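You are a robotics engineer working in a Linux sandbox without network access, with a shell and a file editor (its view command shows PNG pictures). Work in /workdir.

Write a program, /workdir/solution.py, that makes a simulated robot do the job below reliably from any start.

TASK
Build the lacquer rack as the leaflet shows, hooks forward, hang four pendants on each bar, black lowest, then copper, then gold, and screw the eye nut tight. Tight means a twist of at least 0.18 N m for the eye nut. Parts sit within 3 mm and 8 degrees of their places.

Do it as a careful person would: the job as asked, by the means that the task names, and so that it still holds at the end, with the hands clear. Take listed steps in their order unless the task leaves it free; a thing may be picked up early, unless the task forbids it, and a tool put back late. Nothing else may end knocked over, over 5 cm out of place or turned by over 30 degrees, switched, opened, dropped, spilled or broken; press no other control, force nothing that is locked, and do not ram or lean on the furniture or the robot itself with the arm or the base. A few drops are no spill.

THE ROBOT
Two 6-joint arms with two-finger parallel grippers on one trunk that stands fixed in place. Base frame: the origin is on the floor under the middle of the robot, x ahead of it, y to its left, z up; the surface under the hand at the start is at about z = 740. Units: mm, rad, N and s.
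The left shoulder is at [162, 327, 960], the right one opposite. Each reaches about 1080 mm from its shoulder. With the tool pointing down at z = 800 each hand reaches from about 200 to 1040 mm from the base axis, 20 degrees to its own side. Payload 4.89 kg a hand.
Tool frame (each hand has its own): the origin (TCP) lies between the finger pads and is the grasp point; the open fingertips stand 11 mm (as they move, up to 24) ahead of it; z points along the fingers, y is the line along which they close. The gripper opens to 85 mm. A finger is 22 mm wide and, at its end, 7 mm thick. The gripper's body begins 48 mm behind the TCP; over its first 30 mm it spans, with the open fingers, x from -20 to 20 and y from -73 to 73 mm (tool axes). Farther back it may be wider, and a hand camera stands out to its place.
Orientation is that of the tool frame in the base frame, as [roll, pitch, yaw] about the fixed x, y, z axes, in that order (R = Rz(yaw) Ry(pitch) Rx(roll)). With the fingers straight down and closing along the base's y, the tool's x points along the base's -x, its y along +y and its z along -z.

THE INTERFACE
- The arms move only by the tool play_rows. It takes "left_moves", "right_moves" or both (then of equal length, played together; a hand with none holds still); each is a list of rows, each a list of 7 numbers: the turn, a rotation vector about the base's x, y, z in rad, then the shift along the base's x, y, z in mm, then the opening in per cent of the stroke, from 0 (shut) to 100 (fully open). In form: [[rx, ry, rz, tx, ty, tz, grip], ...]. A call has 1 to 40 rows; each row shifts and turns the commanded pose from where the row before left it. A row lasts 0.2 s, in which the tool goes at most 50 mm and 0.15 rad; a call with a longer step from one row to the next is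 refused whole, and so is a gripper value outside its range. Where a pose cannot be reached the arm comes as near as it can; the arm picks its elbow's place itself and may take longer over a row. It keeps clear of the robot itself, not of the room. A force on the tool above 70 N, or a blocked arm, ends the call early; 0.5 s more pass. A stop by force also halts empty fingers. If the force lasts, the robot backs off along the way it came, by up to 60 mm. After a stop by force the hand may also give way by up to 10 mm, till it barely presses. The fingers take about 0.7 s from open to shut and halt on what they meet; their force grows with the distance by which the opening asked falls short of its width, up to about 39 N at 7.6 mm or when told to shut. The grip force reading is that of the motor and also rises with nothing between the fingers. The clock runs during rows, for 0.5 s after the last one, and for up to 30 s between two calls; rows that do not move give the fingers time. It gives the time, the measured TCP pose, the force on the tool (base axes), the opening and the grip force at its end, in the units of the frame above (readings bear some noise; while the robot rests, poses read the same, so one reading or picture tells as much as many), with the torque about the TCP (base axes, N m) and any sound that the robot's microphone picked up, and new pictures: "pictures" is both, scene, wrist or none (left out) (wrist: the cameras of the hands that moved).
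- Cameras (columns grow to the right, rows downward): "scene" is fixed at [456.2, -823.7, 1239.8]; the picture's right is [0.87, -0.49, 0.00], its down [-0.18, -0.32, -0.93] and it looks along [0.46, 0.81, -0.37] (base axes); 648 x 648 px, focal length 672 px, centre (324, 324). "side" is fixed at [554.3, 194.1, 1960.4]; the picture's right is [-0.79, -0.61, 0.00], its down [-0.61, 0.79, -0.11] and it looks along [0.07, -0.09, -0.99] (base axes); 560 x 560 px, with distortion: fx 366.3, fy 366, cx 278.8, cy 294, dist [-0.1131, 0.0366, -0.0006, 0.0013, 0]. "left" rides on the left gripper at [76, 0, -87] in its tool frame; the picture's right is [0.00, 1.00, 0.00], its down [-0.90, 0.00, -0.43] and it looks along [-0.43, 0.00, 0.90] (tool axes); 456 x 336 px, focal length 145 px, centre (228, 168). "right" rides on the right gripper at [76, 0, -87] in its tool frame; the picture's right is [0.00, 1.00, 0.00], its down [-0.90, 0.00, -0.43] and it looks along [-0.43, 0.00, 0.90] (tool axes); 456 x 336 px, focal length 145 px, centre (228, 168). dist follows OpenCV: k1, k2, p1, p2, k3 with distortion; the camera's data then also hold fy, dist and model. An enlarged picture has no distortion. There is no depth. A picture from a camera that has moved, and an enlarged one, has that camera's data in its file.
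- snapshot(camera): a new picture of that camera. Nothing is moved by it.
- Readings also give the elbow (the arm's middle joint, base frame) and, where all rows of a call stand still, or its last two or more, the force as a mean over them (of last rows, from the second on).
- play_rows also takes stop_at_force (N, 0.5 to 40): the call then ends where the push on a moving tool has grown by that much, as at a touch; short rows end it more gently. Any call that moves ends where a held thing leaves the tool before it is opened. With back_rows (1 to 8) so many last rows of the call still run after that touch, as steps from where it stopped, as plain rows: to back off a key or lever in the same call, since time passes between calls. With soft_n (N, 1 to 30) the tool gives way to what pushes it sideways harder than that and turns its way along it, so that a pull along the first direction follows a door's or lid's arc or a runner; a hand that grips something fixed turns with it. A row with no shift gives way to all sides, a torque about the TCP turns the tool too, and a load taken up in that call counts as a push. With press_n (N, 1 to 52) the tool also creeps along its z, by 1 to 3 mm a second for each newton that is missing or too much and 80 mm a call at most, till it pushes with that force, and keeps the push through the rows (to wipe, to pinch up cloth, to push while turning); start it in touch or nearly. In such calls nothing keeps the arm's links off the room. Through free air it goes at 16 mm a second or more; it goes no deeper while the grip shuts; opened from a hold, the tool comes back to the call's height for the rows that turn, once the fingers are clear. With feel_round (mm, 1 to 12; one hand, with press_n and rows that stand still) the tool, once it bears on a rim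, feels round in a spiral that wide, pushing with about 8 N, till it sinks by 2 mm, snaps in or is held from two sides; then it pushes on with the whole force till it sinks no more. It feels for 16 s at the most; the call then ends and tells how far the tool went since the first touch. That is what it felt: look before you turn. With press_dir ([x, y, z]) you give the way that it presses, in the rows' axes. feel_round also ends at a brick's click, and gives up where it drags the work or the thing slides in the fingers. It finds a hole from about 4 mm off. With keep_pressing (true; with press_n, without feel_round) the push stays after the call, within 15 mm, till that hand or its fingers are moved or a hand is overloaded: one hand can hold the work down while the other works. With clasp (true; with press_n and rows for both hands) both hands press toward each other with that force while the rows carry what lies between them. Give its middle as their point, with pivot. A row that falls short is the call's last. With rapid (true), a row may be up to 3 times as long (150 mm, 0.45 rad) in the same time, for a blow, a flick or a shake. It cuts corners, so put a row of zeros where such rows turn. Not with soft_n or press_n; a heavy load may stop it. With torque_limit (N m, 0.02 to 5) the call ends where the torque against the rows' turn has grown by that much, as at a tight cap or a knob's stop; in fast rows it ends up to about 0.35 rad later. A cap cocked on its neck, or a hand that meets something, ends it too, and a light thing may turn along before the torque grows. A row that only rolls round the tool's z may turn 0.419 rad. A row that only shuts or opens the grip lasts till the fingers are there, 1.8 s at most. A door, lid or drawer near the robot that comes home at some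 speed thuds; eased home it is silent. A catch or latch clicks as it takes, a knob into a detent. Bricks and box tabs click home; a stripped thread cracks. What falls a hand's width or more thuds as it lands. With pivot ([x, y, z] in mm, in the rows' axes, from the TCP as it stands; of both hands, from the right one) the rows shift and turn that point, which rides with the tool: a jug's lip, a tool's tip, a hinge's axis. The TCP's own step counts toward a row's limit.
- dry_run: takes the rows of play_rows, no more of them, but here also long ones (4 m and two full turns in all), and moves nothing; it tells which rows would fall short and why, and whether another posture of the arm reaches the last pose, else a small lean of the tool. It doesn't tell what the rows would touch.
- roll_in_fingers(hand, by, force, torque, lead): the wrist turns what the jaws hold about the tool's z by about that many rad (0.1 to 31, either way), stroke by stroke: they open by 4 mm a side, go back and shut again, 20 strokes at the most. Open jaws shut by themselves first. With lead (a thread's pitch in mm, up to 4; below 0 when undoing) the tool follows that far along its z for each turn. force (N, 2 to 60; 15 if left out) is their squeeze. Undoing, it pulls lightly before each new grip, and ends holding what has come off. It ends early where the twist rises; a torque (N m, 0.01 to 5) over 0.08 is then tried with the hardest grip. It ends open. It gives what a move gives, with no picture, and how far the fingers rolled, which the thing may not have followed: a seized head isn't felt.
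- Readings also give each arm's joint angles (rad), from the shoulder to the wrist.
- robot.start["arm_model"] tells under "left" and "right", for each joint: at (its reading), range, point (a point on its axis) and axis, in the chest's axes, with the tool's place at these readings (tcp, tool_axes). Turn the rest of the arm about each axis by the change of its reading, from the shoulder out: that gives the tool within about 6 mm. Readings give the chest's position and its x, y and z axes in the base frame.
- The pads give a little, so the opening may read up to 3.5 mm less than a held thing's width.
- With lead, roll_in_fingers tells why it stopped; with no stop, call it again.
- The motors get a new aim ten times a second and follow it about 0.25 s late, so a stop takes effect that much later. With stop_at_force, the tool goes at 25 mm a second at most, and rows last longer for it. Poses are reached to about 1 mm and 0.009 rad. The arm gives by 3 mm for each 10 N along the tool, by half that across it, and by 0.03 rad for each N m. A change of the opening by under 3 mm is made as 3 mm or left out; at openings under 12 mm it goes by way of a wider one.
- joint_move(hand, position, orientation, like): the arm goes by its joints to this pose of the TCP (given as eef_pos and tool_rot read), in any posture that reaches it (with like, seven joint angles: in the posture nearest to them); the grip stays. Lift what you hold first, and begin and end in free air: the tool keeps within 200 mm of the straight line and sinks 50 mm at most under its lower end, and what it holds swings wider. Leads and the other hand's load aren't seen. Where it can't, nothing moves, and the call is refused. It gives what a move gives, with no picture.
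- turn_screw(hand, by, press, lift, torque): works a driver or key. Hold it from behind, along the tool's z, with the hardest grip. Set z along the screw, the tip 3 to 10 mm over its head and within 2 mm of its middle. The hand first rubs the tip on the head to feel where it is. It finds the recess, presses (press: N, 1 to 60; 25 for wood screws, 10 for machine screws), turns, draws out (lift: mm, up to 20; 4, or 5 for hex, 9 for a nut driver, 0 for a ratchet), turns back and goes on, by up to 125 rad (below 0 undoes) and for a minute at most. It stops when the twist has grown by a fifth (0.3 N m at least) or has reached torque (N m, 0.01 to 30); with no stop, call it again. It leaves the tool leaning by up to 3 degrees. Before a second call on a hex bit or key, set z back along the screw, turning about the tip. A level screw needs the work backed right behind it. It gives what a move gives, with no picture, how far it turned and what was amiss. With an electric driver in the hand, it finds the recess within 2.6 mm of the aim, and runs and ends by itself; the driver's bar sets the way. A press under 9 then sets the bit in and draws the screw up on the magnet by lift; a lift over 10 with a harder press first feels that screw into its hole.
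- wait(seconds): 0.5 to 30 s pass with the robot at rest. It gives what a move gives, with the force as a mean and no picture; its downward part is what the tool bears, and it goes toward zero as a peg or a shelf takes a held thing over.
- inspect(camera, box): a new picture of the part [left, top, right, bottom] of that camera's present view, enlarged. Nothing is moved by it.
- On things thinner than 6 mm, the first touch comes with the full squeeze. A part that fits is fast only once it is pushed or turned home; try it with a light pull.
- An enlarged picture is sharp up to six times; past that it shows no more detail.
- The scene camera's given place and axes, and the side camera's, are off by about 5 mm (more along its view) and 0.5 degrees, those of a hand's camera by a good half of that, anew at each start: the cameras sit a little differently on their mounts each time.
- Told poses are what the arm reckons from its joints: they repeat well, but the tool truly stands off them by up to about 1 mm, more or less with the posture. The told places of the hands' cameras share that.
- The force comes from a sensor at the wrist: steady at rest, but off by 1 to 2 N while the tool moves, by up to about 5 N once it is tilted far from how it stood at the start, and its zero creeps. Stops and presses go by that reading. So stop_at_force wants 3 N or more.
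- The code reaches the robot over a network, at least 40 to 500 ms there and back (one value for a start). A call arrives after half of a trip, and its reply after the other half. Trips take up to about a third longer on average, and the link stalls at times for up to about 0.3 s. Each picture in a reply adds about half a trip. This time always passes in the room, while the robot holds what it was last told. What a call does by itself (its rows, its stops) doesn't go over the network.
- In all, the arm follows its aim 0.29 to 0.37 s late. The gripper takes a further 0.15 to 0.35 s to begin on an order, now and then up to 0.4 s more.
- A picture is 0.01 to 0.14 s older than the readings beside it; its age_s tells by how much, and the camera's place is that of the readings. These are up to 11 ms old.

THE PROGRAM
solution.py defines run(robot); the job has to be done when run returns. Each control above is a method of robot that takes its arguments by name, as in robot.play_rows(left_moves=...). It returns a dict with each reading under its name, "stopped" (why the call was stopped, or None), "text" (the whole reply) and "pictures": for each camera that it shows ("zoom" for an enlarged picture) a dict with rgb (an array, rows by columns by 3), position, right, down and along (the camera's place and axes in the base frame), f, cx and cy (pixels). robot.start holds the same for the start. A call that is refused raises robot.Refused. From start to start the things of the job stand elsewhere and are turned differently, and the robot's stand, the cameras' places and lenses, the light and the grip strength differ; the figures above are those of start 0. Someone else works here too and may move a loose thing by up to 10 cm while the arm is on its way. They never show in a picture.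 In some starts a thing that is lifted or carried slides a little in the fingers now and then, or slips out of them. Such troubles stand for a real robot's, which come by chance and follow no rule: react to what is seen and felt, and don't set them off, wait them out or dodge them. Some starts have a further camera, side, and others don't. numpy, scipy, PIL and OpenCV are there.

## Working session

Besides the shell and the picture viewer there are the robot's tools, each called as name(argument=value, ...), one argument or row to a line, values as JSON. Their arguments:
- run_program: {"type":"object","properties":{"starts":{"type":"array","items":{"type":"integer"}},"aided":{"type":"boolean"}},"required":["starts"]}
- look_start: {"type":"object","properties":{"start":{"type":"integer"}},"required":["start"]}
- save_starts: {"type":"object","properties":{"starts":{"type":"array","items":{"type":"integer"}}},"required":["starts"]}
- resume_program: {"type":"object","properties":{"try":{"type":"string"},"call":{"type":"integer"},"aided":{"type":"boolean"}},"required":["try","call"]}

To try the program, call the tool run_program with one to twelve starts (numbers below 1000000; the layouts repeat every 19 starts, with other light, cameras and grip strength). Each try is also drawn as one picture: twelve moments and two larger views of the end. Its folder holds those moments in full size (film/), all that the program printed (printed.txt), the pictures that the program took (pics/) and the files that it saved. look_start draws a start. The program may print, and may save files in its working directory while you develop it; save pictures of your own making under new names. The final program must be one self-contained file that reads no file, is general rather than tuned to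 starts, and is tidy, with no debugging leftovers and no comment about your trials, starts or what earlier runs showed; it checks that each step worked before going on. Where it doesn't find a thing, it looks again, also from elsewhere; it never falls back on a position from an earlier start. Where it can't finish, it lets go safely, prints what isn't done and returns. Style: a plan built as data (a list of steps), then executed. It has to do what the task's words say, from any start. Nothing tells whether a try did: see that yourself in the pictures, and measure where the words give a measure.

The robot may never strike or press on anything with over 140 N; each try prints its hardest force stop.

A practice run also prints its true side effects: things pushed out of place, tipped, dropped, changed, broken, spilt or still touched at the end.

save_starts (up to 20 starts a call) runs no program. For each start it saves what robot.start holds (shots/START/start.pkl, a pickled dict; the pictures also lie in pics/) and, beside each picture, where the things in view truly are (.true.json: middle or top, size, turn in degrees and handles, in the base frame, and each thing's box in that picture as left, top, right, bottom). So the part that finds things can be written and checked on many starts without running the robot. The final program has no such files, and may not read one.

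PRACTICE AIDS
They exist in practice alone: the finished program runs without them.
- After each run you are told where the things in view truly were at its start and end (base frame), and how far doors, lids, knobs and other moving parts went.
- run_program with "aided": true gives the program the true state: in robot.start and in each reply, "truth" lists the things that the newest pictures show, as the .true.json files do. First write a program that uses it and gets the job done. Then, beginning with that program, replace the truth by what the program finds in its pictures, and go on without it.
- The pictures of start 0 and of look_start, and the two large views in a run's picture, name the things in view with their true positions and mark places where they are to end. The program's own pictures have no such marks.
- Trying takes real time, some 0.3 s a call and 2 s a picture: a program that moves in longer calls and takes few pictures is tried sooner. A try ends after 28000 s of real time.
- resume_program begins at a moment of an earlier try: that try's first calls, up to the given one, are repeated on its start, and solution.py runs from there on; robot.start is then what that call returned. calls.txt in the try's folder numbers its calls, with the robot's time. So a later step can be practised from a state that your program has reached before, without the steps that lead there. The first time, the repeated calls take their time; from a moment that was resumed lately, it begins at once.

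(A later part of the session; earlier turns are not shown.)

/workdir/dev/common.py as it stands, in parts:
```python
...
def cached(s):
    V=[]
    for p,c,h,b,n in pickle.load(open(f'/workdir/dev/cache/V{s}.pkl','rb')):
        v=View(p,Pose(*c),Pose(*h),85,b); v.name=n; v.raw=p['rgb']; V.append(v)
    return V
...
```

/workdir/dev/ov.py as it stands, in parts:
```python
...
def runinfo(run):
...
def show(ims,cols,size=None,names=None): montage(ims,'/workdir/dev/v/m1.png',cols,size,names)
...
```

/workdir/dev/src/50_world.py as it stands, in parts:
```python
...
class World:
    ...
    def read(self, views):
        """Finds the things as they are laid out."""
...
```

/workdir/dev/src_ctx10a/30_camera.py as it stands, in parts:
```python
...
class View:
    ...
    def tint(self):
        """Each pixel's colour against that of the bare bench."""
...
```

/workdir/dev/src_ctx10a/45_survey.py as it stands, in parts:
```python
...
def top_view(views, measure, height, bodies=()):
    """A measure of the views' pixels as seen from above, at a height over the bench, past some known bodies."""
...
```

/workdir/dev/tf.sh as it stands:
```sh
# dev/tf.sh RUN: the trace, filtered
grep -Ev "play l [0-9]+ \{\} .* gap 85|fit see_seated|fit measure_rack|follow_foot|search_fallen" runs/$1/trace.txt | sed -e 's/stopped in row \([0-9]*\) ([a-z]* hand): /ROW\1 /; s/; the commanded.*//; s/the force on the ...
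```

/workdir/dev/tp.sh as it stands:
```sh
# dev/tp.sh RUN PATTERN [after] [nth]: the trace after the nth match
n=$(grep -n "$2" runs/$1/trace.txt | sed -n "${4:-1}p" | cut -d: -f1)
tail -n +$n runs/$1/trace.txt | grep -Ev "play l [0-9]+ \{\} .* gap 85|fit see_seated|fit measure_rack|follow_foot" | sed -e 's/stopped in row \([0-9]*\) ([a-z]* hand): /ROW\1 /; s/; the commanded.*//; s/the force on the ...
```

```bash
cd /workdir; bash dev/tf.sh 025_start32 | grep -E "PICK|TROUBLE|EXAMINE|  ->|suspects|review|read " | grep -v "PICK.*pendant" | cut -c1-260 | head -120
```

```text
[25 45s] read ('foot(799,-102) bar(569,-183) bar(895,-141) bar(977,-135) sleeve(809,-243) sleeve(733,184) sleeve(612,48) nut(704,-220)', [])
[25 45s] PICK bar (569,-183,740) right w22 lean0>0 s12 -> (560,-420,740) up (0.00,0.00,1.00)
[31 83s] TROUBLE the fingers missed the bar
[55 131s] review [('bar', 'green')]
[55 131s] suspects bar(499,-156,749)up(0.00,0.00,1.00) bar(1145,442,749)up(0.00,0.00,1.00) bar(1150,638,749)up(0.00,0.00,1.00) bar(1150,595,749)up(0.00,0.00,1.00) bar(569,-183,749)up(0.00,0.00,1.00) bar(769,-103,749)up(0.00,0.00,1.00) bar(1051,-301,751)up(1.00
[55 131s] EXAMINE bar(499,-156,749)up(0.00,0.00,1.00)
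[61 160s]   -> bar(500,-156,749)up(0.00,-0.00,1.00)
[61 160s] PICK bar (500,-156,740) right w22 lean0>120 s12 -> (560,-450,740) up (0.00,-0.00,1.00)
[71 208s] PICK sleeve (612,48,740) left w26 lean0>0 s12 -> (590,90,740) up (0.00,0.00,1.00)
[82 236s] PICK foot (799,-102,740) right w8 lean40>92 s20 -> (569,-120,740) up (0.00,0.00,1.00)
[98 278s] PICK nut (704,-220,757) right w26 lean43>101 s4 -> (740,-180,745) up (-0.22,0.00,0.97)
[108 314s] EXAMINE nut(741,-178,754)up(-0.22,0.00,0.97)
[114 335s]   -> nut(739,-181,749)up(-0.00,-0.00,1.00)
[114 335s] PICK bar (895,-141,740) right w22 lean0>0 s12 -> (860,-120,740) up (0.00,0.00,1.00)
[124 384s] PICK bar (977,-135,740) left w5 lean42>1 s2 -> (620,540,740) up (0.00,0.00,1.00)
[136 434s] EXAMINE bar(620,540,749)up(0.00,0.00,1.00)
[142 454s]   -> nothing
[142 454s] TROUBLE the bar didn't stay where it was put
[173 528s] review [('bar', 'green')]
[173 528s] suspects bar(618,542,749)up(0.00,0.00,1.00) bar(635,505,749)up(0.00,0.00,1.00) bar(670,445,749)up(0.00,0.00,1.00) bar(569,-183,749)up(0.00,0.00,1.00) bar(539,-122,749)up(0.00,0.00,1.00) bar(619,543,749)up(0.00,0.00,1.00) bar(1048,-302,751)up(1.00,0.
[173 528s] EXAMINE bar(618,542,749)up(0.00,0.00,1.00)
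[179 561s]   -> nothing
[179 561s] EXAMINE bar(635,505,749)up(0.00,0.00,1.00)
[185 595s]   -> nothing
[185 595s] EXAMINE bar(670,445,749)up(0.00,0.00,1.00)
[191 629s]   -> nothing
[191 629s] EXAMINE bar(569,-183,749)up(0.00,0.00,1.00)
[198 669s]   -> nothing
[198 669s] EXAMINE bar(539,-122,749)up(0.00,0.00,1.00)
[204 697s]   -> nothing
[204 697s] EXAMINE bar(619,543,749)up(0.00,0.00,1.00)
[211 727s]   -> nothing
[211 727s] EXAMINE bar(1048,-302,751)up(1.00,0.00,0.00)
[218 756s]   -> nothing
[218 756s] EXAMINE bar(410,610,747)up(0.00,0.00,-1.00)
[225 784s]   -> nothing
[225 784s] PICK sleeve (590,89,740) left w26 lean40>-60 s16 -> (569,-121,756) up (0.00,0.00,1.00)
[238 844s] PICK bar (860,-121,740) right w22 lean40>-65 s12 -> (569,-121,810) up (0.00,0.00,1.00)
[299 1005s] PICK sleeve (809,-243,740) right w26 lean40>15 s16 -> (569,-121,826) up (0.00,0.00,1.00)
[311 1042s] PICK bar (560,-449,740) right w22 lean40>-61 s10 -> (569,-121,880) up (0.00,0.00,1.00)
[316 1058s] TROUBLE ROW6 the held thing left the tool
[354 1133s] review [('bar', 'green')]
[354 1133s] suspects bar(558,-414,749)up(0.00,0.00,1.00) bar(618,538,749)up(0.00,0.00,1.00) bar(558,-410,749)up(0.00,0.00,1.00) bar(565,-445,749)up(0.00,0.00,1.00) bar(541,-348,754)up(-0.00,-0.02,1.00) bar(569,-183,749)up(0.00,0.00,1.00) bar(539,-123,749)up(0.
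[354 1133s] EXAMINE bar(558,-414,749)up(0.00,0.00,1.00)
[360 1163s]   -> bar(559,-414,749)up(-0.00,-0.00,1.00)
[360 1163s] EXAMINE bar(618,538,749)up(0.00,0.00,1.00)
[367 1204s]   -> nothing
[367 1204s] EXAMINE bar(558,-410,749)up(0.00,0.00,1.00)
[374 1239s]   -> nothing
[374 1239s] EXAMINE bar(565,-445,749)up(0.00,0.00,1.00)
[380 1273s]   -> nothing
[380 1273s] EXAMINE bar(541,-348,754)up(-0.00,-0.02,1.00)
[386 1308s]   -> nothing
[386 1308s] EXAMINE bar(569,-183,749)up(0.00,0.00,1.00)
[392 1342s]   -> nothing
[392 1342s] EXAMINE bar(539,-123,749)up(0.00,0.00,1.00)
[398 1370s]   -> nothing
[398 1370s] EXAMINE bar(618,542,749)up(0.00,0.00,1.00)
[405 1402s]   -> nothing
[405 1402s] PICK bar (559,-414,740) right w22 lean40>-71 s11 -> (569,-121,880) up (0.00,0.00,1.00)
[466 1576s] PICK sleeve (733,184,740) left w26 lean40>0 s15 -> (569,-121,896) up (0.00,0.00,1.00)
[479 1610s] TROUBLE no loose bar is in sight
[515 1683s] review [('bar', 'green')]
[515 1683s] suspects bar(1145,442,749)up(0.00,0.00,1.00) bar(1150,592,749)up(0.00,0.00,1.00) bar(1150,658,749)up(0.00,0.00,1.00) bar(541,-348,754)up(-0.00,-0.02,1.00) bar(569,-183,749)up(0.00,0.00,1.00) bar(539,-122,749)up(0.00,0.00,1.00) bar(619,543,749)up(0.
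[515 1683s] EXAMINE bar(1145,442,749)up(0.00,0.00,1.00)
[522 1708s]   -> nothing
[522 1708s] EXAMINE bar(1150,592,749)up(0.00,0.00,1.00)
[522 1708s]   -> nothing
[522 1708s] EXAMINE bar(1150,658,749)up(0.00,0.00,1.00)
[522 1708s]   -> nothing
[522 1708s] EXAMINE bar(541,-348,754)up(-0.00,-0.02,1.00)
[529 1754s]   -> nothing
[529 1754s] EXAMINE bar(569,-183,749)up(0.00,0.00,1.00)
[535 1782s]   -> nothing
[535 1782s] EXAMINE bar(539,-122,749)up(0.00,0.00,1.00)
[542 1807s]   -> nothing
[542 1807s] EXAMINE bar(619,543,749)up(0.00,0.00,1.00)
[548 1837s]   -> nothing
[548 1837s] EXAMINE bar(1051,-300,751)up(1.00,0.00,0.00)
[555 1865s]   -> nothing
[555 1865s] TROUBLE no loose bar is in sight
[591 1950s] review [('bar', 'green')]
[591 1950s] suspects bar(618,542,749)up(0.00,0.00,1.00) bar(635,508,749)up(0.00,0.00,1.00) bar(670,448,749)up(0.00,0.00,1.00) bar(541,-348,754)up(-0.00,-0.02,1.00) bar(569,-183,749)up(0.00,0.00,1.00) bar(539,-122,749)up(0.00,0.00,1.00) bar(620,544,749)up(0.00,
[591 1950s] EXAMINE bar(618,542,749)up(0.00,0.00,1.00)
[598 1983s]   -> nothing
[598 1983s] EXAMINE bar(635,508,749)up(0.00,0.00,1.00)
[604 2017s]   -> nothing
[604 2017s] EXAMINE bar(670,448,749)up(0.00,0.00,1.00)
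[610 2048s]   -> nothing
[610 2048s] EXAMINE bar(541,-348,754)up(-0.00,-0.02,1.00)
[617 2084s]   -> nothing
[617 2084s] EXAMINE bar(569,-183,749)up(0.00,0.00,1.00)
[623 2112s]   -> nothing
[623 2112s] EXAMINE bar(539,-122,749)up(0.00,0.00,1.00)
[630 2139s]   -> nothing
[630 2139s] EXAMINE bar(620,544,749)up(0.00,0.00,1.00)
[636 2169s]   -> bar(619,539,758)up(0.99,-0.01,0.10)
[636 2169s] PICK bar (626,543,757) left w5 lean51>-149 s12 -> (620,540,751) up (1.00,0.00,0.00)
[642 2200s] TROUBLE the fingers missed the bar
[678 2271s] review [('bar', 'green')]
[678 2271s] suspects bar(618,540,749)up(0.00,0.00,1.00) bar(635,505,749)up(0.00,0.00,1.00) bar(562,630,749)up(0.00,0.00,1.00) bar(617,537,757)up(0.99,-0.01,0.10) bar(541,-348,754)up(-0.00,-0.02,1.00) bar(569,-183,749)up(0.00,0.00,1.00) bar(540,-122,749)up(0.00
[678 2271s] EXAMINE bar(618,540,749)up(0.00,0.00,1.00)
[685 2301s]   -> nothing
[685 2301s] EXAMINE bar(635,505,749)up(0.00,0.00,1.00)
[691 2332s]   -> nothing
[691 2332s] EXAMINE bar(562,630,749)up(0.00,0.00,1.00)
[697 2361s]   -> nothing
[697 2361s] EXAMINE bar(617,537,757)up(0.99,-0.01,0.10)
[703 2393s]   -> nothing
[703 2393s] EXAMINE bar(541,-348,754)up(-0.00,-0.02,1.00)
[710 2426s]   -> nothing
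[710 2426s] EXAMINE bar(569,-183,749)up(0.00,0.00,1.00)
[716 2452s]   -> nothing
[716 2452s] EXAMINE bar(540,-122,749)up(0.00,0.00,1.00)
[723 2476s]   -> nothing
[723 2476s] EXAMINE bar(618,543,749)up(0.00,0.00,1.00)
[729 2505s]   -> nothing
[729 2505s] TROUBLE no loose bar is in sight
[765 2588s] review [('bar', 'green')]
[765 2588s] suspects bar(1145,440,749)up(0.00,0.00,1.00) bar(1150,638,749)up(0.00,0.00,1.00) bar(1150,595,749)up(0.00,0.00,1.00) bar(617,537,757)up(0.99,-0.01,0.10) bar(541,-348,754)up(-0.00,-0.02,1.00) bar(569,-183,749)up(0.00,0.00,1.00) bar(539,-122,749)up(0
```

View /workdir/runs/025_start32/film.png

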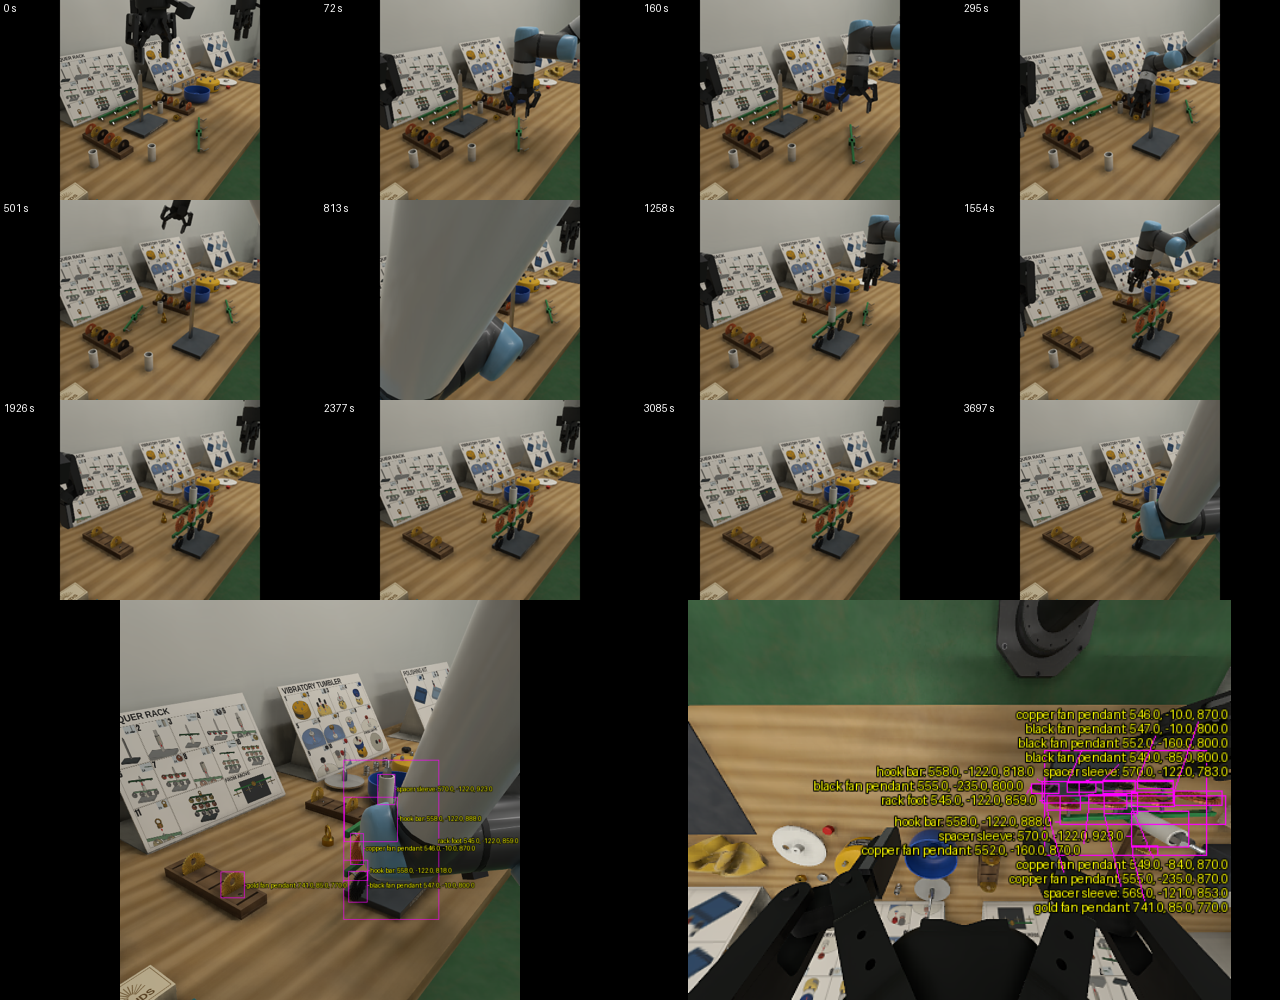

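```bash
cd /workdir; bash dev/tp.sh 025_start32 "PICK bar (977" 16; bash dev/tp.sh 025_start32 "PICK bar (569" 8; export OMP_NUM_THREADS=1 OPENBLAS_NUM_THREADS=1; cat > /tmp/t2.py <<'EOF'
exec(open('/workdir/dev/ov.py').read())
V=runinfo('025_start32'); ks=sorted(V)
sel=[k for k in ks if 134<=k<=142]+[k for k in ks if k<25 and V[k].name=='left' and 225<V[k].focal<240][:1]+[k for k in ks if k<25 and V[k].name=='left' and 225<V[k].focal<240][4:5]
print(sel); show([V[k].raw for k in sel],3)
EOF
python3 /tmp/t2.py
```

```text
[124 384s] PICK bar (977,-135,740) left w5 lean42>1 s2 -> (620,540,740) up (0.00,0.00,1.00)
[127 394s]   fit see_resting bar m0.89 e0.52 n242 d (1.6,-0.7,0.0) (0.0,0.0,-0.1) at (978.7,-135.3,740.0) -178.6
[128 400s] p l 8 {'stop_': 10} (943.9,-97.9,767.8) F (1.9,-2.3,0.4) gap 20.9 
[129 401s] p l 1 {} (943.9,-97.9,767.9) F (1.9,-2.0,0.4) gap 4.9 
[131 410s] p l 2 {'stop_': 10} (571.3,554.5,778.7) F (1.5,-1.7,-0.6) gap 4.9 ROW2 touch
[132 428s] p l 5 {'press': [0, 0, -1], 'feel_': 4} (571.0,554.0,777.1) F (0.3,1.0,7.7) gap 4.9 
[134 432s] p l 1 {} (571.1,553.9,777.4) F (1.2,-1.9,1.1) gap 20.9 
[136 434s]   fit see_resting bar m0.26 e0.29 n235 d (11.5,4.2,0.0) (0.0,0.0,3.8) at (631.5,544.2,740.0) -144.7
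[136 434s] EXAMINE bar(620,540,749)up(0.00,0.00,1.00)
[142 454s] search_fallen 
[142 454s] best_spin m0.63/0.28 n745 at (619.5,538.5,747.0) up(0.01,0.01,1.00)
[142 454s]   -> nothing
[142 454s] TROUBLE the bar didn't stay where it was put
[173 528s] review [('bar', 'green')]
[173 528s] suspects bar(618,542,749)up(0.00,0.00,1.00) bar(635,505,749)up(0.00,0.00,1.00) bar(670,445,749)up(0.00,0.00,1.00) bar(569,-183,749)up(0.00,0.00,1.00) bar(539,-
[173 528s] EXAMINE bar(618,542,749)up(0.00,0.00,1.00)
[25 45s] PICK bar (569,-183,740) right w22 lean0>0 s12 -> (560,-420,740) up (0.00,0.00,1.00)
[27 72s]   fit see_resting bar m0.96 e0.90 n235 d (0.5,-0.1,0.0) (0.0,0.0,-0.0) at (569.1,-182.9,740.0) -150.6
[28 77s] p r 8 {'stop_': 10} (569.5,-182.9,767.8) F (-0.2,0.4,1.0) gap 36.5 
[29 79s] p r 1 {} (569.5,-182.9,767.8) F (-0.5,0.4,0.7) gap 0.0 
[30 81s] p r 1 {} (569.5,-182.9,767.8) F (-0.2,0.0,1.0) gap 36.1 
[31 83s] TROUBLE the fingers missed the bar
[55 131s] review [('bar', 'green')]
[55 131s] suspects bar(499,-156,749)up(0.00,0.00,1.00) bar(1145,442,749)up(0.00,0.00,1.00) bar(1150,638,749)up(0.00,0.00,1.00) bar(1150,595,749)up(0.00,0.00,1.00) bar(569
[136, 138, 140, 142, 3, 16]
```

View /workdir/dev/v/m1.png

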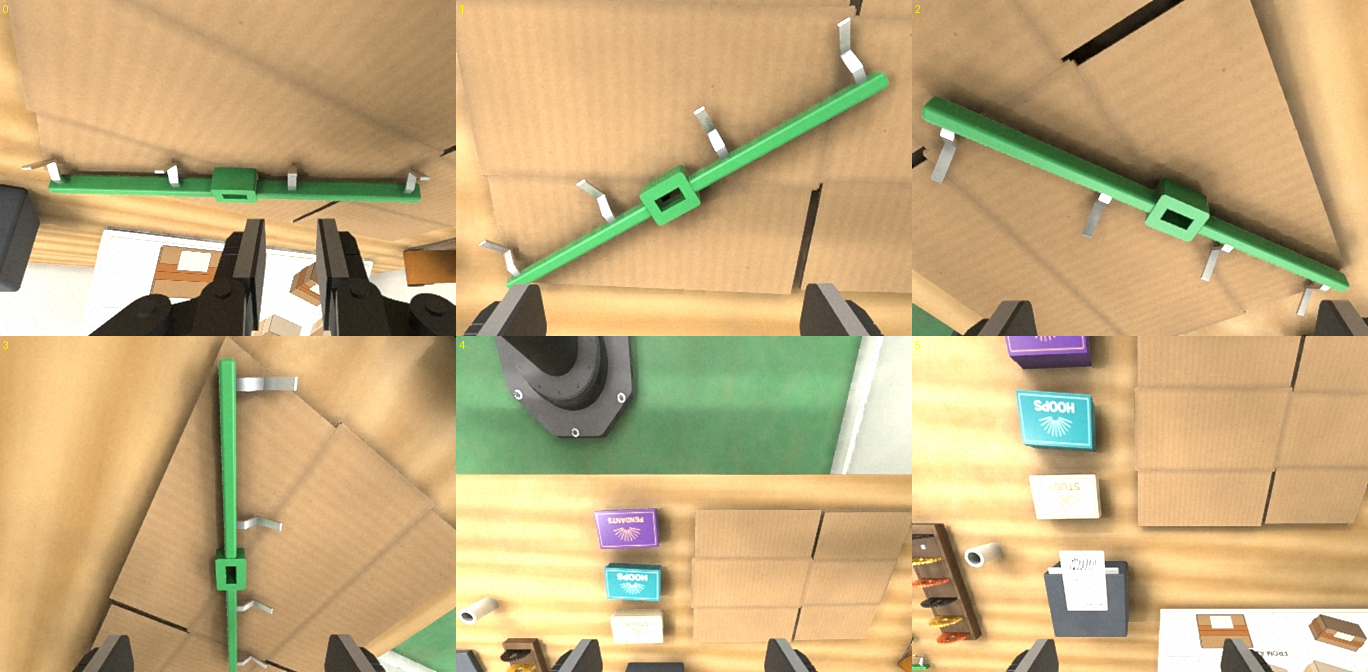

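```bash
cd /workdir; sed -n 1,125p dev/src/30_camera.py
```

```text
# ---------------------------------------------------------------- the hand cameras

PICTURE_SIZE, FOCAL_LENGTH = vec(456, 336), 145.2
NOMINAL_MOUNT = Pose((76.3, 0, -87.1), unit(np.array([[0, 1, 0], [-0.9028, 0, -0.43], [-0.43, 0, 0.9028]])).T)
MOUNT_SPREAD = vec(2.5, 2.5, 2.5, 0.005, 0.005, 0.005)
# Stretches of the open gripper's outline as its camera sees it (one side, tool frame).
GRIPPER_OUTLINE = np.array([
    [[10.9, 42.47, 7.6], [11.1, 48.11, 7.67]], [[-2.65, 41.91, 9.1], [8.22, 41.66, 8.53]],
    [[-9.09, 41.95, -24.59], [-8.3, 41.57, 3.71]], [[14.12, 46.82, 1.45], [14.15, 46.82, -3.68]],
    [[10.46, 53.24, -8.19], [10.51, 53.27, -24.43]], [[19.78, 16.54, -64.41], [19.57, 29.49, -49.26]],
    [[14.17, 7.9, -50.71], [14.03, 13.88, -50.64]], [[14.05, 1.67, -52.2], [14.21, 6.58, -50.96]],
    [[12.5, 16.03, -52.54], [12.85, 18.78, -54.21]], [[12.7, 19.44, -54.58], [12.44, 21.42, -56.4]]])

RED, YELLOW, LIGHT = range(3)
# A colour is a product of ramps (channel, value that counts for nothing, value that counts in full).
COLOURS = {
    "wood": [(RED, -0.09, -0.05), (RED, 0.10, 0.06), (YELLOW, -0.17, -0.11), (YELLOW, 0.17, 0.11), (LIGHT, -0.9, -0.6)],
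    "green": [(RED, -0.2, -0.5), (YELLOW, -0.35, -0.15)],
    "slate": [(RED, -0.08, -0.17), (RED, -0.5, -0.38), (YELLOW, -0.18, -0.32), (YELLOW, -0.75, -0.55), (LIGHT, 0.15, -0.1)],
    "white": [(RED, -0.38, -0.28), (YELLOW, -0.08, -0.22), (YELLOW, -0.65, -0.48), (LIGHT, -0.8, -0.3)],
    "steel": [(RED, -0.5, -0.38), (RED, 0.0, -0.08), (YELLOW, -0.05, -0.18)],
    "gold": [(RED, -0.25, -0.12), (RED, 0.3, 0.17), (YELLOW, 0.08, 0.3)],
    "copper": [(RED, 0.12, 0.3)],
    "black": [(LIGHT, -0.75, -1.15), (RED, 0.25, 0.12), (YELLOW, 0.2, 0.05)],
    "grey": [(RED, -0.03, -0.12), (RED, -0.5, -0.38), (YELLOW, -0.12, -0.28), (YELLOW, -0.8, -0.62), (LIGHT, 0.25, 0.0)],
    "salmon": [(RED, 0.06, 0.16), (LIGHT, -0.1, 0.1)],
    "glare": [(RED, -0.3, -0.2), (YELLOW, -0.25, -0.15), (LIGHT, 0.2, 0.32)],
    "brown": [(RED, -0.06, 0.02), (YELLOW, -0.35, -0.2), (LIGHT, -0.3, -0.6)],
}
# Glossy lacquer that faces the light takes on other colours.
SHEENS = {"black": ("grey",), "copper": ("salmon", "glare"), "gold": ("glare",)}


def shades(colour):
    """The sets of colours that a thing of a colour may show."""
    return [(colour,)] + [(colour, *SHEENS.get(colour, ()))] * (colour in SHEENS)


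def sample(image, pixels):
    """The image between its pixels; `pixels` has any shape that ends in (column, row)."""
    spots = pixels.reshape(-1, 2).astype(np.float32)
    rows = np.resize(spots, (len(spots) // 1024 + 1, 1024, 2))
    values = cv2.remap(image, rows, None, cv2.INTER_LINEAR, borderMode=cv2.BORDER_REPLICATE)
    return values.reshape(-1, *image.shape[2:])[:len(spots)].reshape(*pixels.shape[:-1], *image.shape[2:])


def ramp(value, low, high):
    return np.clip((value - low) / (high - low), 0, 1)


@functools.lru_cache(maxsize=None)
def scatter(dimensions, count):
    """Evenly spread points in a ball of radius 2.5, the first at its middle."""
    points = qmc.Halton(dimensions, scramble=False).random(count * 2 ** max(dimensions - 2, 1)) * 2 - 1
    return 2.5 * np.vstack([np.zeros(dimensions), points[np.linalg.norm(points, axis=1) < 1][:count]])


def log_colours(rgb):
    """Redness, yellowness and brightness, as logarithms."""
    red, green, blue = np.log(np.moveaxis(rgb, -1, 0) + 5)
    return np.stack([red - green, green - blue, (red + green + blue) / 3], -1)


class View:
    """One picture of a hand camera, with the camera's frame and the hand that stands in its way."""

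    def __init__(self, picture, camera, hand_pose=None, gap=85, bench=None):
        self.rgb = cv2.GaussianBlur(picture["rgb"].astype(np.float32), (0, 0), 0.6)
        self.focal = picture["f"]
        self.centre = vec(picture["cx"], picture["cy"]) - 0.5
        self.camera, self.hand_pose, self.hand, self.bench = camera, hand_pose, hand_shape(round(gap)), bench

    def project(self, points):
        local = (points - self.camera.p) @ self.camera.R
        return local[..., :2] / np.maximum(local[..., 2:], 1e-3) * self.focal + self.centre

    def frames(self, pixels, border=1.0):
        return ((pixels >= border) & (pixels <= PICTURE_SIZE - 1 - border)).all(-1)

    def behind_hand(self, points):
        back = self.hand_pose.inverse()
        eye, points = back @ self.camera.p, back @ points
        return np.any([piece.crosses(eye, points, 0.99) for piece in self.hand.coloured], 0)

    def tint(self):
        """Each pixel's colour against that of the bare bench."""
        colours = log_colours(self.rgb) - self.bench.astype(np.float32)
        glare = self.rgb[..., :2] > 243
        colours[..., :2] = np.where(glare & (self.rgb[..., 2:] < 225), np.maximum(colours[..., :2], 0), colours[..., :2])
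        wood = (np.abs(colours) < (0.06, 0.12, 0.8)).all(-1)
        if wood.mean() > 0.1:
            colours[..., 2] -= np.median(colours[wood, 2])
        return colours

    def likeness(self, *colours):
        """How much each pixel looks like any of some colours, from 0 to 1."""
        ramps = [[ramp(self.tint[..., channel], *ends) for channel, *ends in COLOURS[colour]] for colour in colours]
        return np.max([np.prod(factors, 0) for factors in ramps], 0)

    def silhouette(self, bodies, grow):
        """A mask of convex bodies, each given by its corners, grown by some pixels."""
        mask = np.zeros(self.rgb.shape[:2], np.float32)
        for corners in bodies:
            if ((corners - self.camera.p) @ self.camera.R[:, 2]).min() > 1:
                pixels = np.clip(self.project(corners), -9000, 9000)
                cv2.fillConvexPoly(mask, cv2.convexHull(pixels.round().astype(np.int32)), 1.0)
        return cv2.dilate(mask, np.ones((2 * grow + 1, 2 * grow + 1), np.uint8))

    def depths(self, points):
        """For each pixel, the distance of the farthest of some points near it, or zero."""
        pixels, picture = self.project(points), np.zeros(self.rgb.shape[:2], np.float32)
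        inside = self.frames(pixels)
        np.maximum.at(picture, tuple(np.rint(pixels[inside]).astype(int).T[::-1]), np.linalg.norm(points[inside] - self.camera.p, axis=1))
        return cv2.dilate(picture, np.ones((9, 9), np.uint8))

    def hand_mask(self):
        return self.silhouette([self.hand_pose @ piece.corners for piece in self.hand.coloured], 2)

    def shows(self, points):
        """Pixels of far points, and whether each is in the picture and clear of the hand."""
```

```bash
cd /workdir; export OMP_NUM_THREADS=1 OPENBLAS_NUM_THREADS=1; cat > /tmp/t3.py <<'EOF'
exec(open('/workdir/dev/ov.py').read())
ims=[];names=[]
for s in (1,13,5,10):
    V=cached(s)
    rgb=np.dstack([top_view(V,lambda v:v.rgb[...,c],0) for c in range(3)])
    t=[top_view(V,lambda v:np.ascontiguousarray(v.tint[...,c]),0) for c in range(2)]
    ims+=[np.clip(rgb,0,255).astype('u1')[::-1,::-1]]+[np.repeat(np.clip(128+k*x,0,255).astype('u1')[::-1,::-1,None],3,2) for x,k in zip(t,(1500,700))]
show([np.ascontiguousarray(i) for i in ims],3,(440,333))
EOF
python3 /tmp/t3.py
```

```text
Traceback (most recent call last):
  File "/tmp/t3.py", line 8, in <module>
    show([np.ascontiguousarray(i) for i in ims],3,(440,333))
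    ~~~~^^^^^^^^^^^^^^^^^^^^^^^^^^^^^^^^^^^^^^^^^^^^^^^^^^^^
  File "<string>", line 24, in show
  File "/workdir/dev/montage.py", line 5, in montage
    if size: ims=[i.resize((size,int(i.height*size/i.width)),Image.LANCZOS) for i in ims]
                                     ~~~~~~~~~~~~~^~~~~~~~
TypeError: unsupported operand type(s) for /: 'tuple' and 'int'
```

View /workdir/dev/v/m1.png

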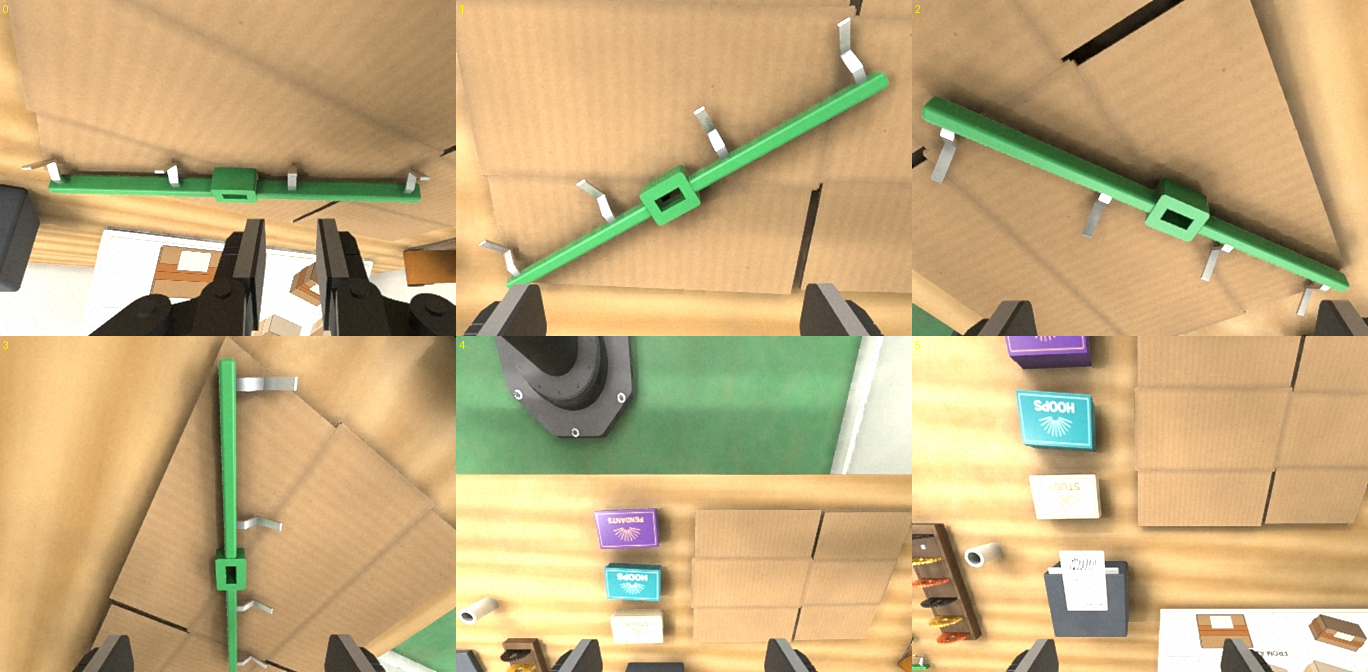

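```bash
cd /workdir; export OMP_NUM_THREADS=1 OPENBLAS_NUM_THREADS=1; sed -i 's/(440,333))/440)/' /tmp/t3.py; python3 /tmp/t3.py
```

```text
(no output)
```

View /workdir/dev/v/m1.png

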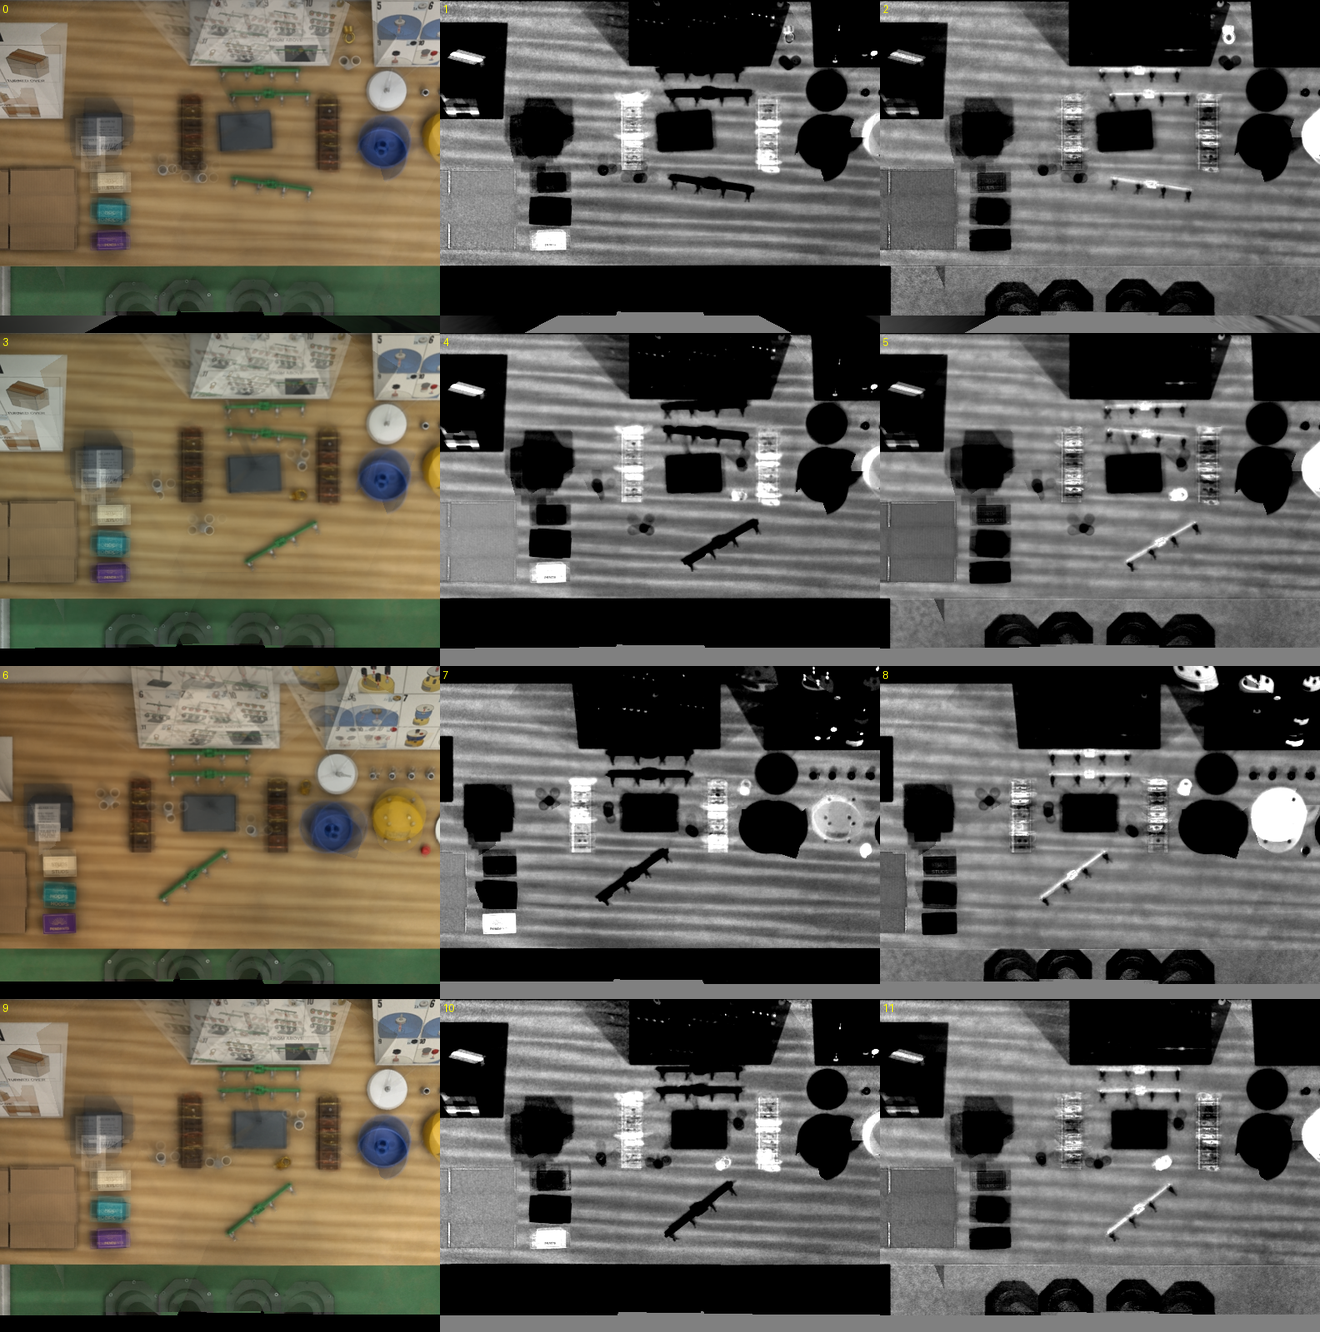

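```bash
cd /workdir; bash dev/tf.sh 025_start30 | sed -n '/PICK nut/,$p' | grep -vE "fit see_h|fit see_post" | head -75 | cut -c1-210
```

```text
[61 141s] PICK nut (1005,-301,756) right wNone lean25>-9 s5 -> (950,-120,757) up (-0.95,0.00,-0.32)
[63 145s]   fit see_resting nut m0.76 e0.00 n316 d (-1.6,0.2,0.0) (0.2,0.2,-2.9) at (1003.9,-300.5,756.5) -132.5
[64 149s] p r 8 {'stop_': 10} (998.1,-294.3,779.5) F (0.2,-0.7,-0.1) gap 45.9 
[65 151s] p r 1 {} (998.6,-294.0,784.1) F (-1.8,-1.9,6.3) gap 0.0 
[66 153s] p r 1 {} (998.4,-294.0,784.2) F (0.1,-1.1,-0.5) gap 45.9 
[67 155s] TROUBLE the fingers missed the nut
[98 205s] review [('bar', 'green'), ('nut', 'gold')]
[98 205s] suspects bar(835,9,749)up(0.00,0.00,1.00) bar(1098,658,749)up(0.00,0.00,1.00) bar(832,45,749)up(0.00,0.00,1.00) bar(832,10,749)up(0.00,0.00,1.00) bar(891,-27,749)up(0.00,0.00,1.00) bar(542,-29,749)up(
[98 205s] EXAMINE bar(835,9,749)up(0.00,0.00,1.00)
[104 231s] best_spin m0.89/0.68 n713 at (834.4,9.3,742.2) up(0.02,-0.02,1.00)
[104 231s]   -> bar(835,9,751)up(0.02,-0.02,1.00)
[104 231s] suspects nut(1023,-295,754)up(-0.95,-0.05,-0.31) nut(1089,658,754)up(-0.95,0.00,-0.32) nut(1009,-298,754)up(-0.95,0.00,-0.32) nut(771,-38,754)up(-0.95,0.00,-0.32) nut(1009,-294,754)up(-0.95,0.00,-0.3
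[104 231s] EXAMINE nut(1023,-295,754)up(-0.95,-0.05,-0.31)
[111 275s] best_spin m0.82/0.79 n618 at (1018.1,-301.5,754.9) up(-0.93,-0.17,-0.31)
[111 275s]   -> nut(1021,-294,754)up(0.95,-0.00,-0.32)
[111 275s] PICK nut (1018,-301,757) right wNone lean33>-8 s3 -> (920,-120,757) up (-0.95,0.00,-0.32)
[113 302s]   fit see_resting nut m0.84 e0.00 n315 d (-3.8,0.8,0.0) (-4.0,-9.6,-0.5) at (1014.1,-300.5,756.6) -84.8
[114 307s] p r 8 {'stop_': 10} (1004.7,-293.9,779.1) F (0.0,-1.4,0.0) gap 45.9 
[115 309s] p r 1 {} (1004.5,-294.1,781.1) F (-1.0,-1.7,3.2) gap 0.0 
[116 310s] p r 1 {} (1004.6,-294.1,779.1) F (-0.3,-1.3,-0.2) gap 45.9 
[117 312s] TROUBLE the fingers missed the nut
[148 362s] review [('nut', 'gold')]
[148 362s] suspects nut(1029,-292,754)up(-0.92,-0.17,-0.34) nut(1019,-300,754)up(-0.95,0.00,-0.32) nut(769,-35,754)up(-0.95,0.00,-0.32) nut(819,-102,754)up(-0.95,0.00,-0.32) nut(1018,-293,754)up(-0.95,0.00,-0.3
[148 362s] EXAMINE nut(1029,-292,754)up(-0.92,-0.17,-0.34)
[155 388s] best_spin m0.82/0.78 n661 at (1025.8,-300.8,755.6) up(0.92,0.26,-0.31)
[155 388s]   -> nut(1029,-293,754)up(0.95,-0.00,-0.32)
[155 388s] PICK nut (1026,-301,757) right wNone lean33>-8 s2 -> (920,-120,757) up (-0.95,-0.00,-0.32)
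[157 412s]   fit see_resting nut m0.75 e0.00 n344 d (-0.8,-0.3,0.0) (-6.0,-14.1,5.2) at (1025.0,-301.1,756.6) -70.5
[158 417s] p r 8 {'stop_': 10} (1015.6,-294.2,779.7) F (-0.5,-0.8,0.1) gap 45.9 
[159 419s] p r 1 {} (1015.3,-294.2,780.7) F (-0.9,-1.4,2.2) gap 0.0 
[160 420s] p r 1 {} (1015.3,-294.4,779.9) F (-0.4,-1.1,0.0) gap 45.9 
[161 422s] TROUBLE the fingers missed the nut
[192 472s] review [('nut', 'gold')]
[192 472s] suspects nut(1041,-292,754)up(-0.94,-0.16,-0.30) nut(1031,-292,754)up(-0.95,0.00,-0.32) nut(769,-38,754)up(-0.95,0.00,-0.32) nut(819,-100,754)up(-0.95,0.00,-0.32) nut(1028,-294,754)up(-0.95,0.00,-0.3
[192 472s] EXAMINE nut(1041,-292,754)up(-0.94,-0.16,-0.30)
[199 499s] best_spin m0.82/0.79 n681 at (1039.0,-299.4,754.8) up(0.93,0.24,-0.26)
[199 499s]   -> nut(1041,-291,754)up(0.95,-0.00,-0.32)
[199 499s] PICK nut (1039,-299,757) right wNone lean42>1 s1 -> (950,-150,757) up (-0.95,0.00,-0.32)
[201 526s]   fit see_resting nut m0.78 e0.00 n210 d (-3.3,0.1,0.0) (-4.0,-15.9,3.9) at (1035.2,-299.0,756.6) -61.1
[202 531s] p r 8 {'stop_': 10} (1022.1,-293.2,778.1) F (-0.4,-1.2,-0.6) gap 45.9 
[203 533s] p r 1 {} (1022.6,-293.7,777.7) F (-0.3,-0.9,-0.9) gap 0.0 
[204 534s] p r 1 {} (1022.6,-293.7,777.8) F (-0.3,-1.1,-1.0) gap 45.6 
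[205 536s] TROUBLE the fingers missed the nut
[236 585s] review [('nut', 'gold')]
[236 585s] suspects nut(1057,-289,754)up(-0.92,0.20,-0.33) nut(1089,658,754)up(-0.95,0.00,-0.32) nut(1044,-282,754)up(-0.95,0.00,-0.32) nut(771,-38,754)up(-0.95,0.00,-0.32) nut(1037,-291,754)up(-0.95,0.00,-0.32
[236 585s] EXAMINE nut(1057,-289,754)up(-0.92,0.20,-0.33)
[243 610s] best_spin m0.74/0.72 n596 at (1056.3,-297.3,755.1) up(0.93,-0.23,-0.30)
[243 610s]   -> nut(1057,-289,754)up(0.95,-0.00,-0.32)
[243 610s] PICK nut (1056,-297,757) right wNone lean33>8 s-7 -> (920,-120,757) up (-0.95,0.00,-0.32)
[245 636s]   fit see_resting nut m0.66 e0.00 n306 d (-1.4,-0.1,0.0) (1.5,12.5,-5.6) at (1054.9,-297.4,756.6) -134.5
[246 640s] p r 8 {'stop_': 10} (1043.8,-292.6,779.1) F (-0.4,-0.4,-0.5) gap 46.4 
[247 642s] p r 1 {} (1043.8,-292.4,780.7) F (-0.6,-0.3,2.2) gap 14.9 
[249 647s] p r 2 {'stop_': 10} (909.6,-122.5,780.8) F (0.0,-1.1,1.2) gap 14.9 
[251 650s] p r 1 {} (909.4,-122.6,780.3) F (0.3,-0.1,-1.7) gap 46.4 
[252 651s] EXAMINE nut(917,-113,754)up(-0.95,0.00,-0.32)
[258 663s] best_spin m0.81/0.78 n583 at (927.8,-121.0,755.2) up(-0.93,0.24,-0.29)
[258 663s]   -> nut(925,-113,754)up(-0.95,0.00,-0.32)
[258 663s] PICK nut (929,-121,757) left w26 lean43>-63 s10 -> (890,-60,745) up (-0.22,0.00,0.97)
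[261 689s]   fit see_resting nut m0.75 e0.00 n339 d (0.7,-1.1,0.0) (-6.3,12.1,-5.1) at (929.4,-121.7,756.6) -101.9
[262 694s] p l 8 {'stop_': 10} (921.7,-104.5,769.6) F (2.9,-0.7,0.9) gap 46.4 
[263 696s] p l 1 {} (921.7,-104.4,769.7) F (2.5,-0.6,0.6) gap 25.1 
[265 704s] p l 2 {'stop_': 10} (890.4,-44.6,763.8) F (3.8,-2.0,2.7) gap 25.1 
[267 706s] p l 1 {} (890.2,-44.6,762.5) F (4.4,-1.4,-0.2) gap 46.4 
[268 708s] EXAMINE nut(890,-62,754)up(-0.22,0.00,0.97)
[275 729s] best_spin m0.87/0.80 n436 at (889.9,-61.2,739.9) up(-0.01,0.01,1.00)
[275 729s]   -> nut(890,-61,749)up(-0.00,-0.00,1.00)
[275 729s] PICK sleeve (940,-282,740) right w26 lean40>0 s13 -> (571,-26,756) up (0.00,0.00,1.00)
[277 757s]   fit see_resting sleeve m0.88 e0.00 n220 d (-0.6,0.0,0.0) (0.0,0.0,0.0) at (939.6,-281.6,740.0) 0.0
[278 761s] p r 8 {'stop_': 10} (931.1,-282.1,786.4) F (-0.3,-0.9,0.0) gap 42.1 
[279 763s] p r 1 {} (931.0,-281.9,786.5) F (-0.6,-0.9,0.0) gap 25.7 
[281 769s]   fit <genexpr> sleeve m0.75 e0.00 n138 d (-0.1,1.3,-1.1) (-2.5,-0.2,-0.0) at (572.0,-24.0,984.7) 93.9
[281 769s]   fit <genexpr> sleeve m0.74 e0.00 n139 d (-0.2,2.6,-1.6) (-1.7,-0.1,-0.0) at (572.0,-22.8,984.3) 93.9
[284 781s] p r 22 {'stop_': 15} (572.4,-37.2,802.6) F (-1.1,1.2,4.9) gap 25.7 
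[285 783s] p r 1 {} (572.4,-37.3,802.6) F (0.3,0.8,-2.0) gap 42.4 
[287 785s] PICK bar (774,4,740) left w22 lean40>-55 s13 -> (571,-26,810) up (0.00,0.00,1.00)
```

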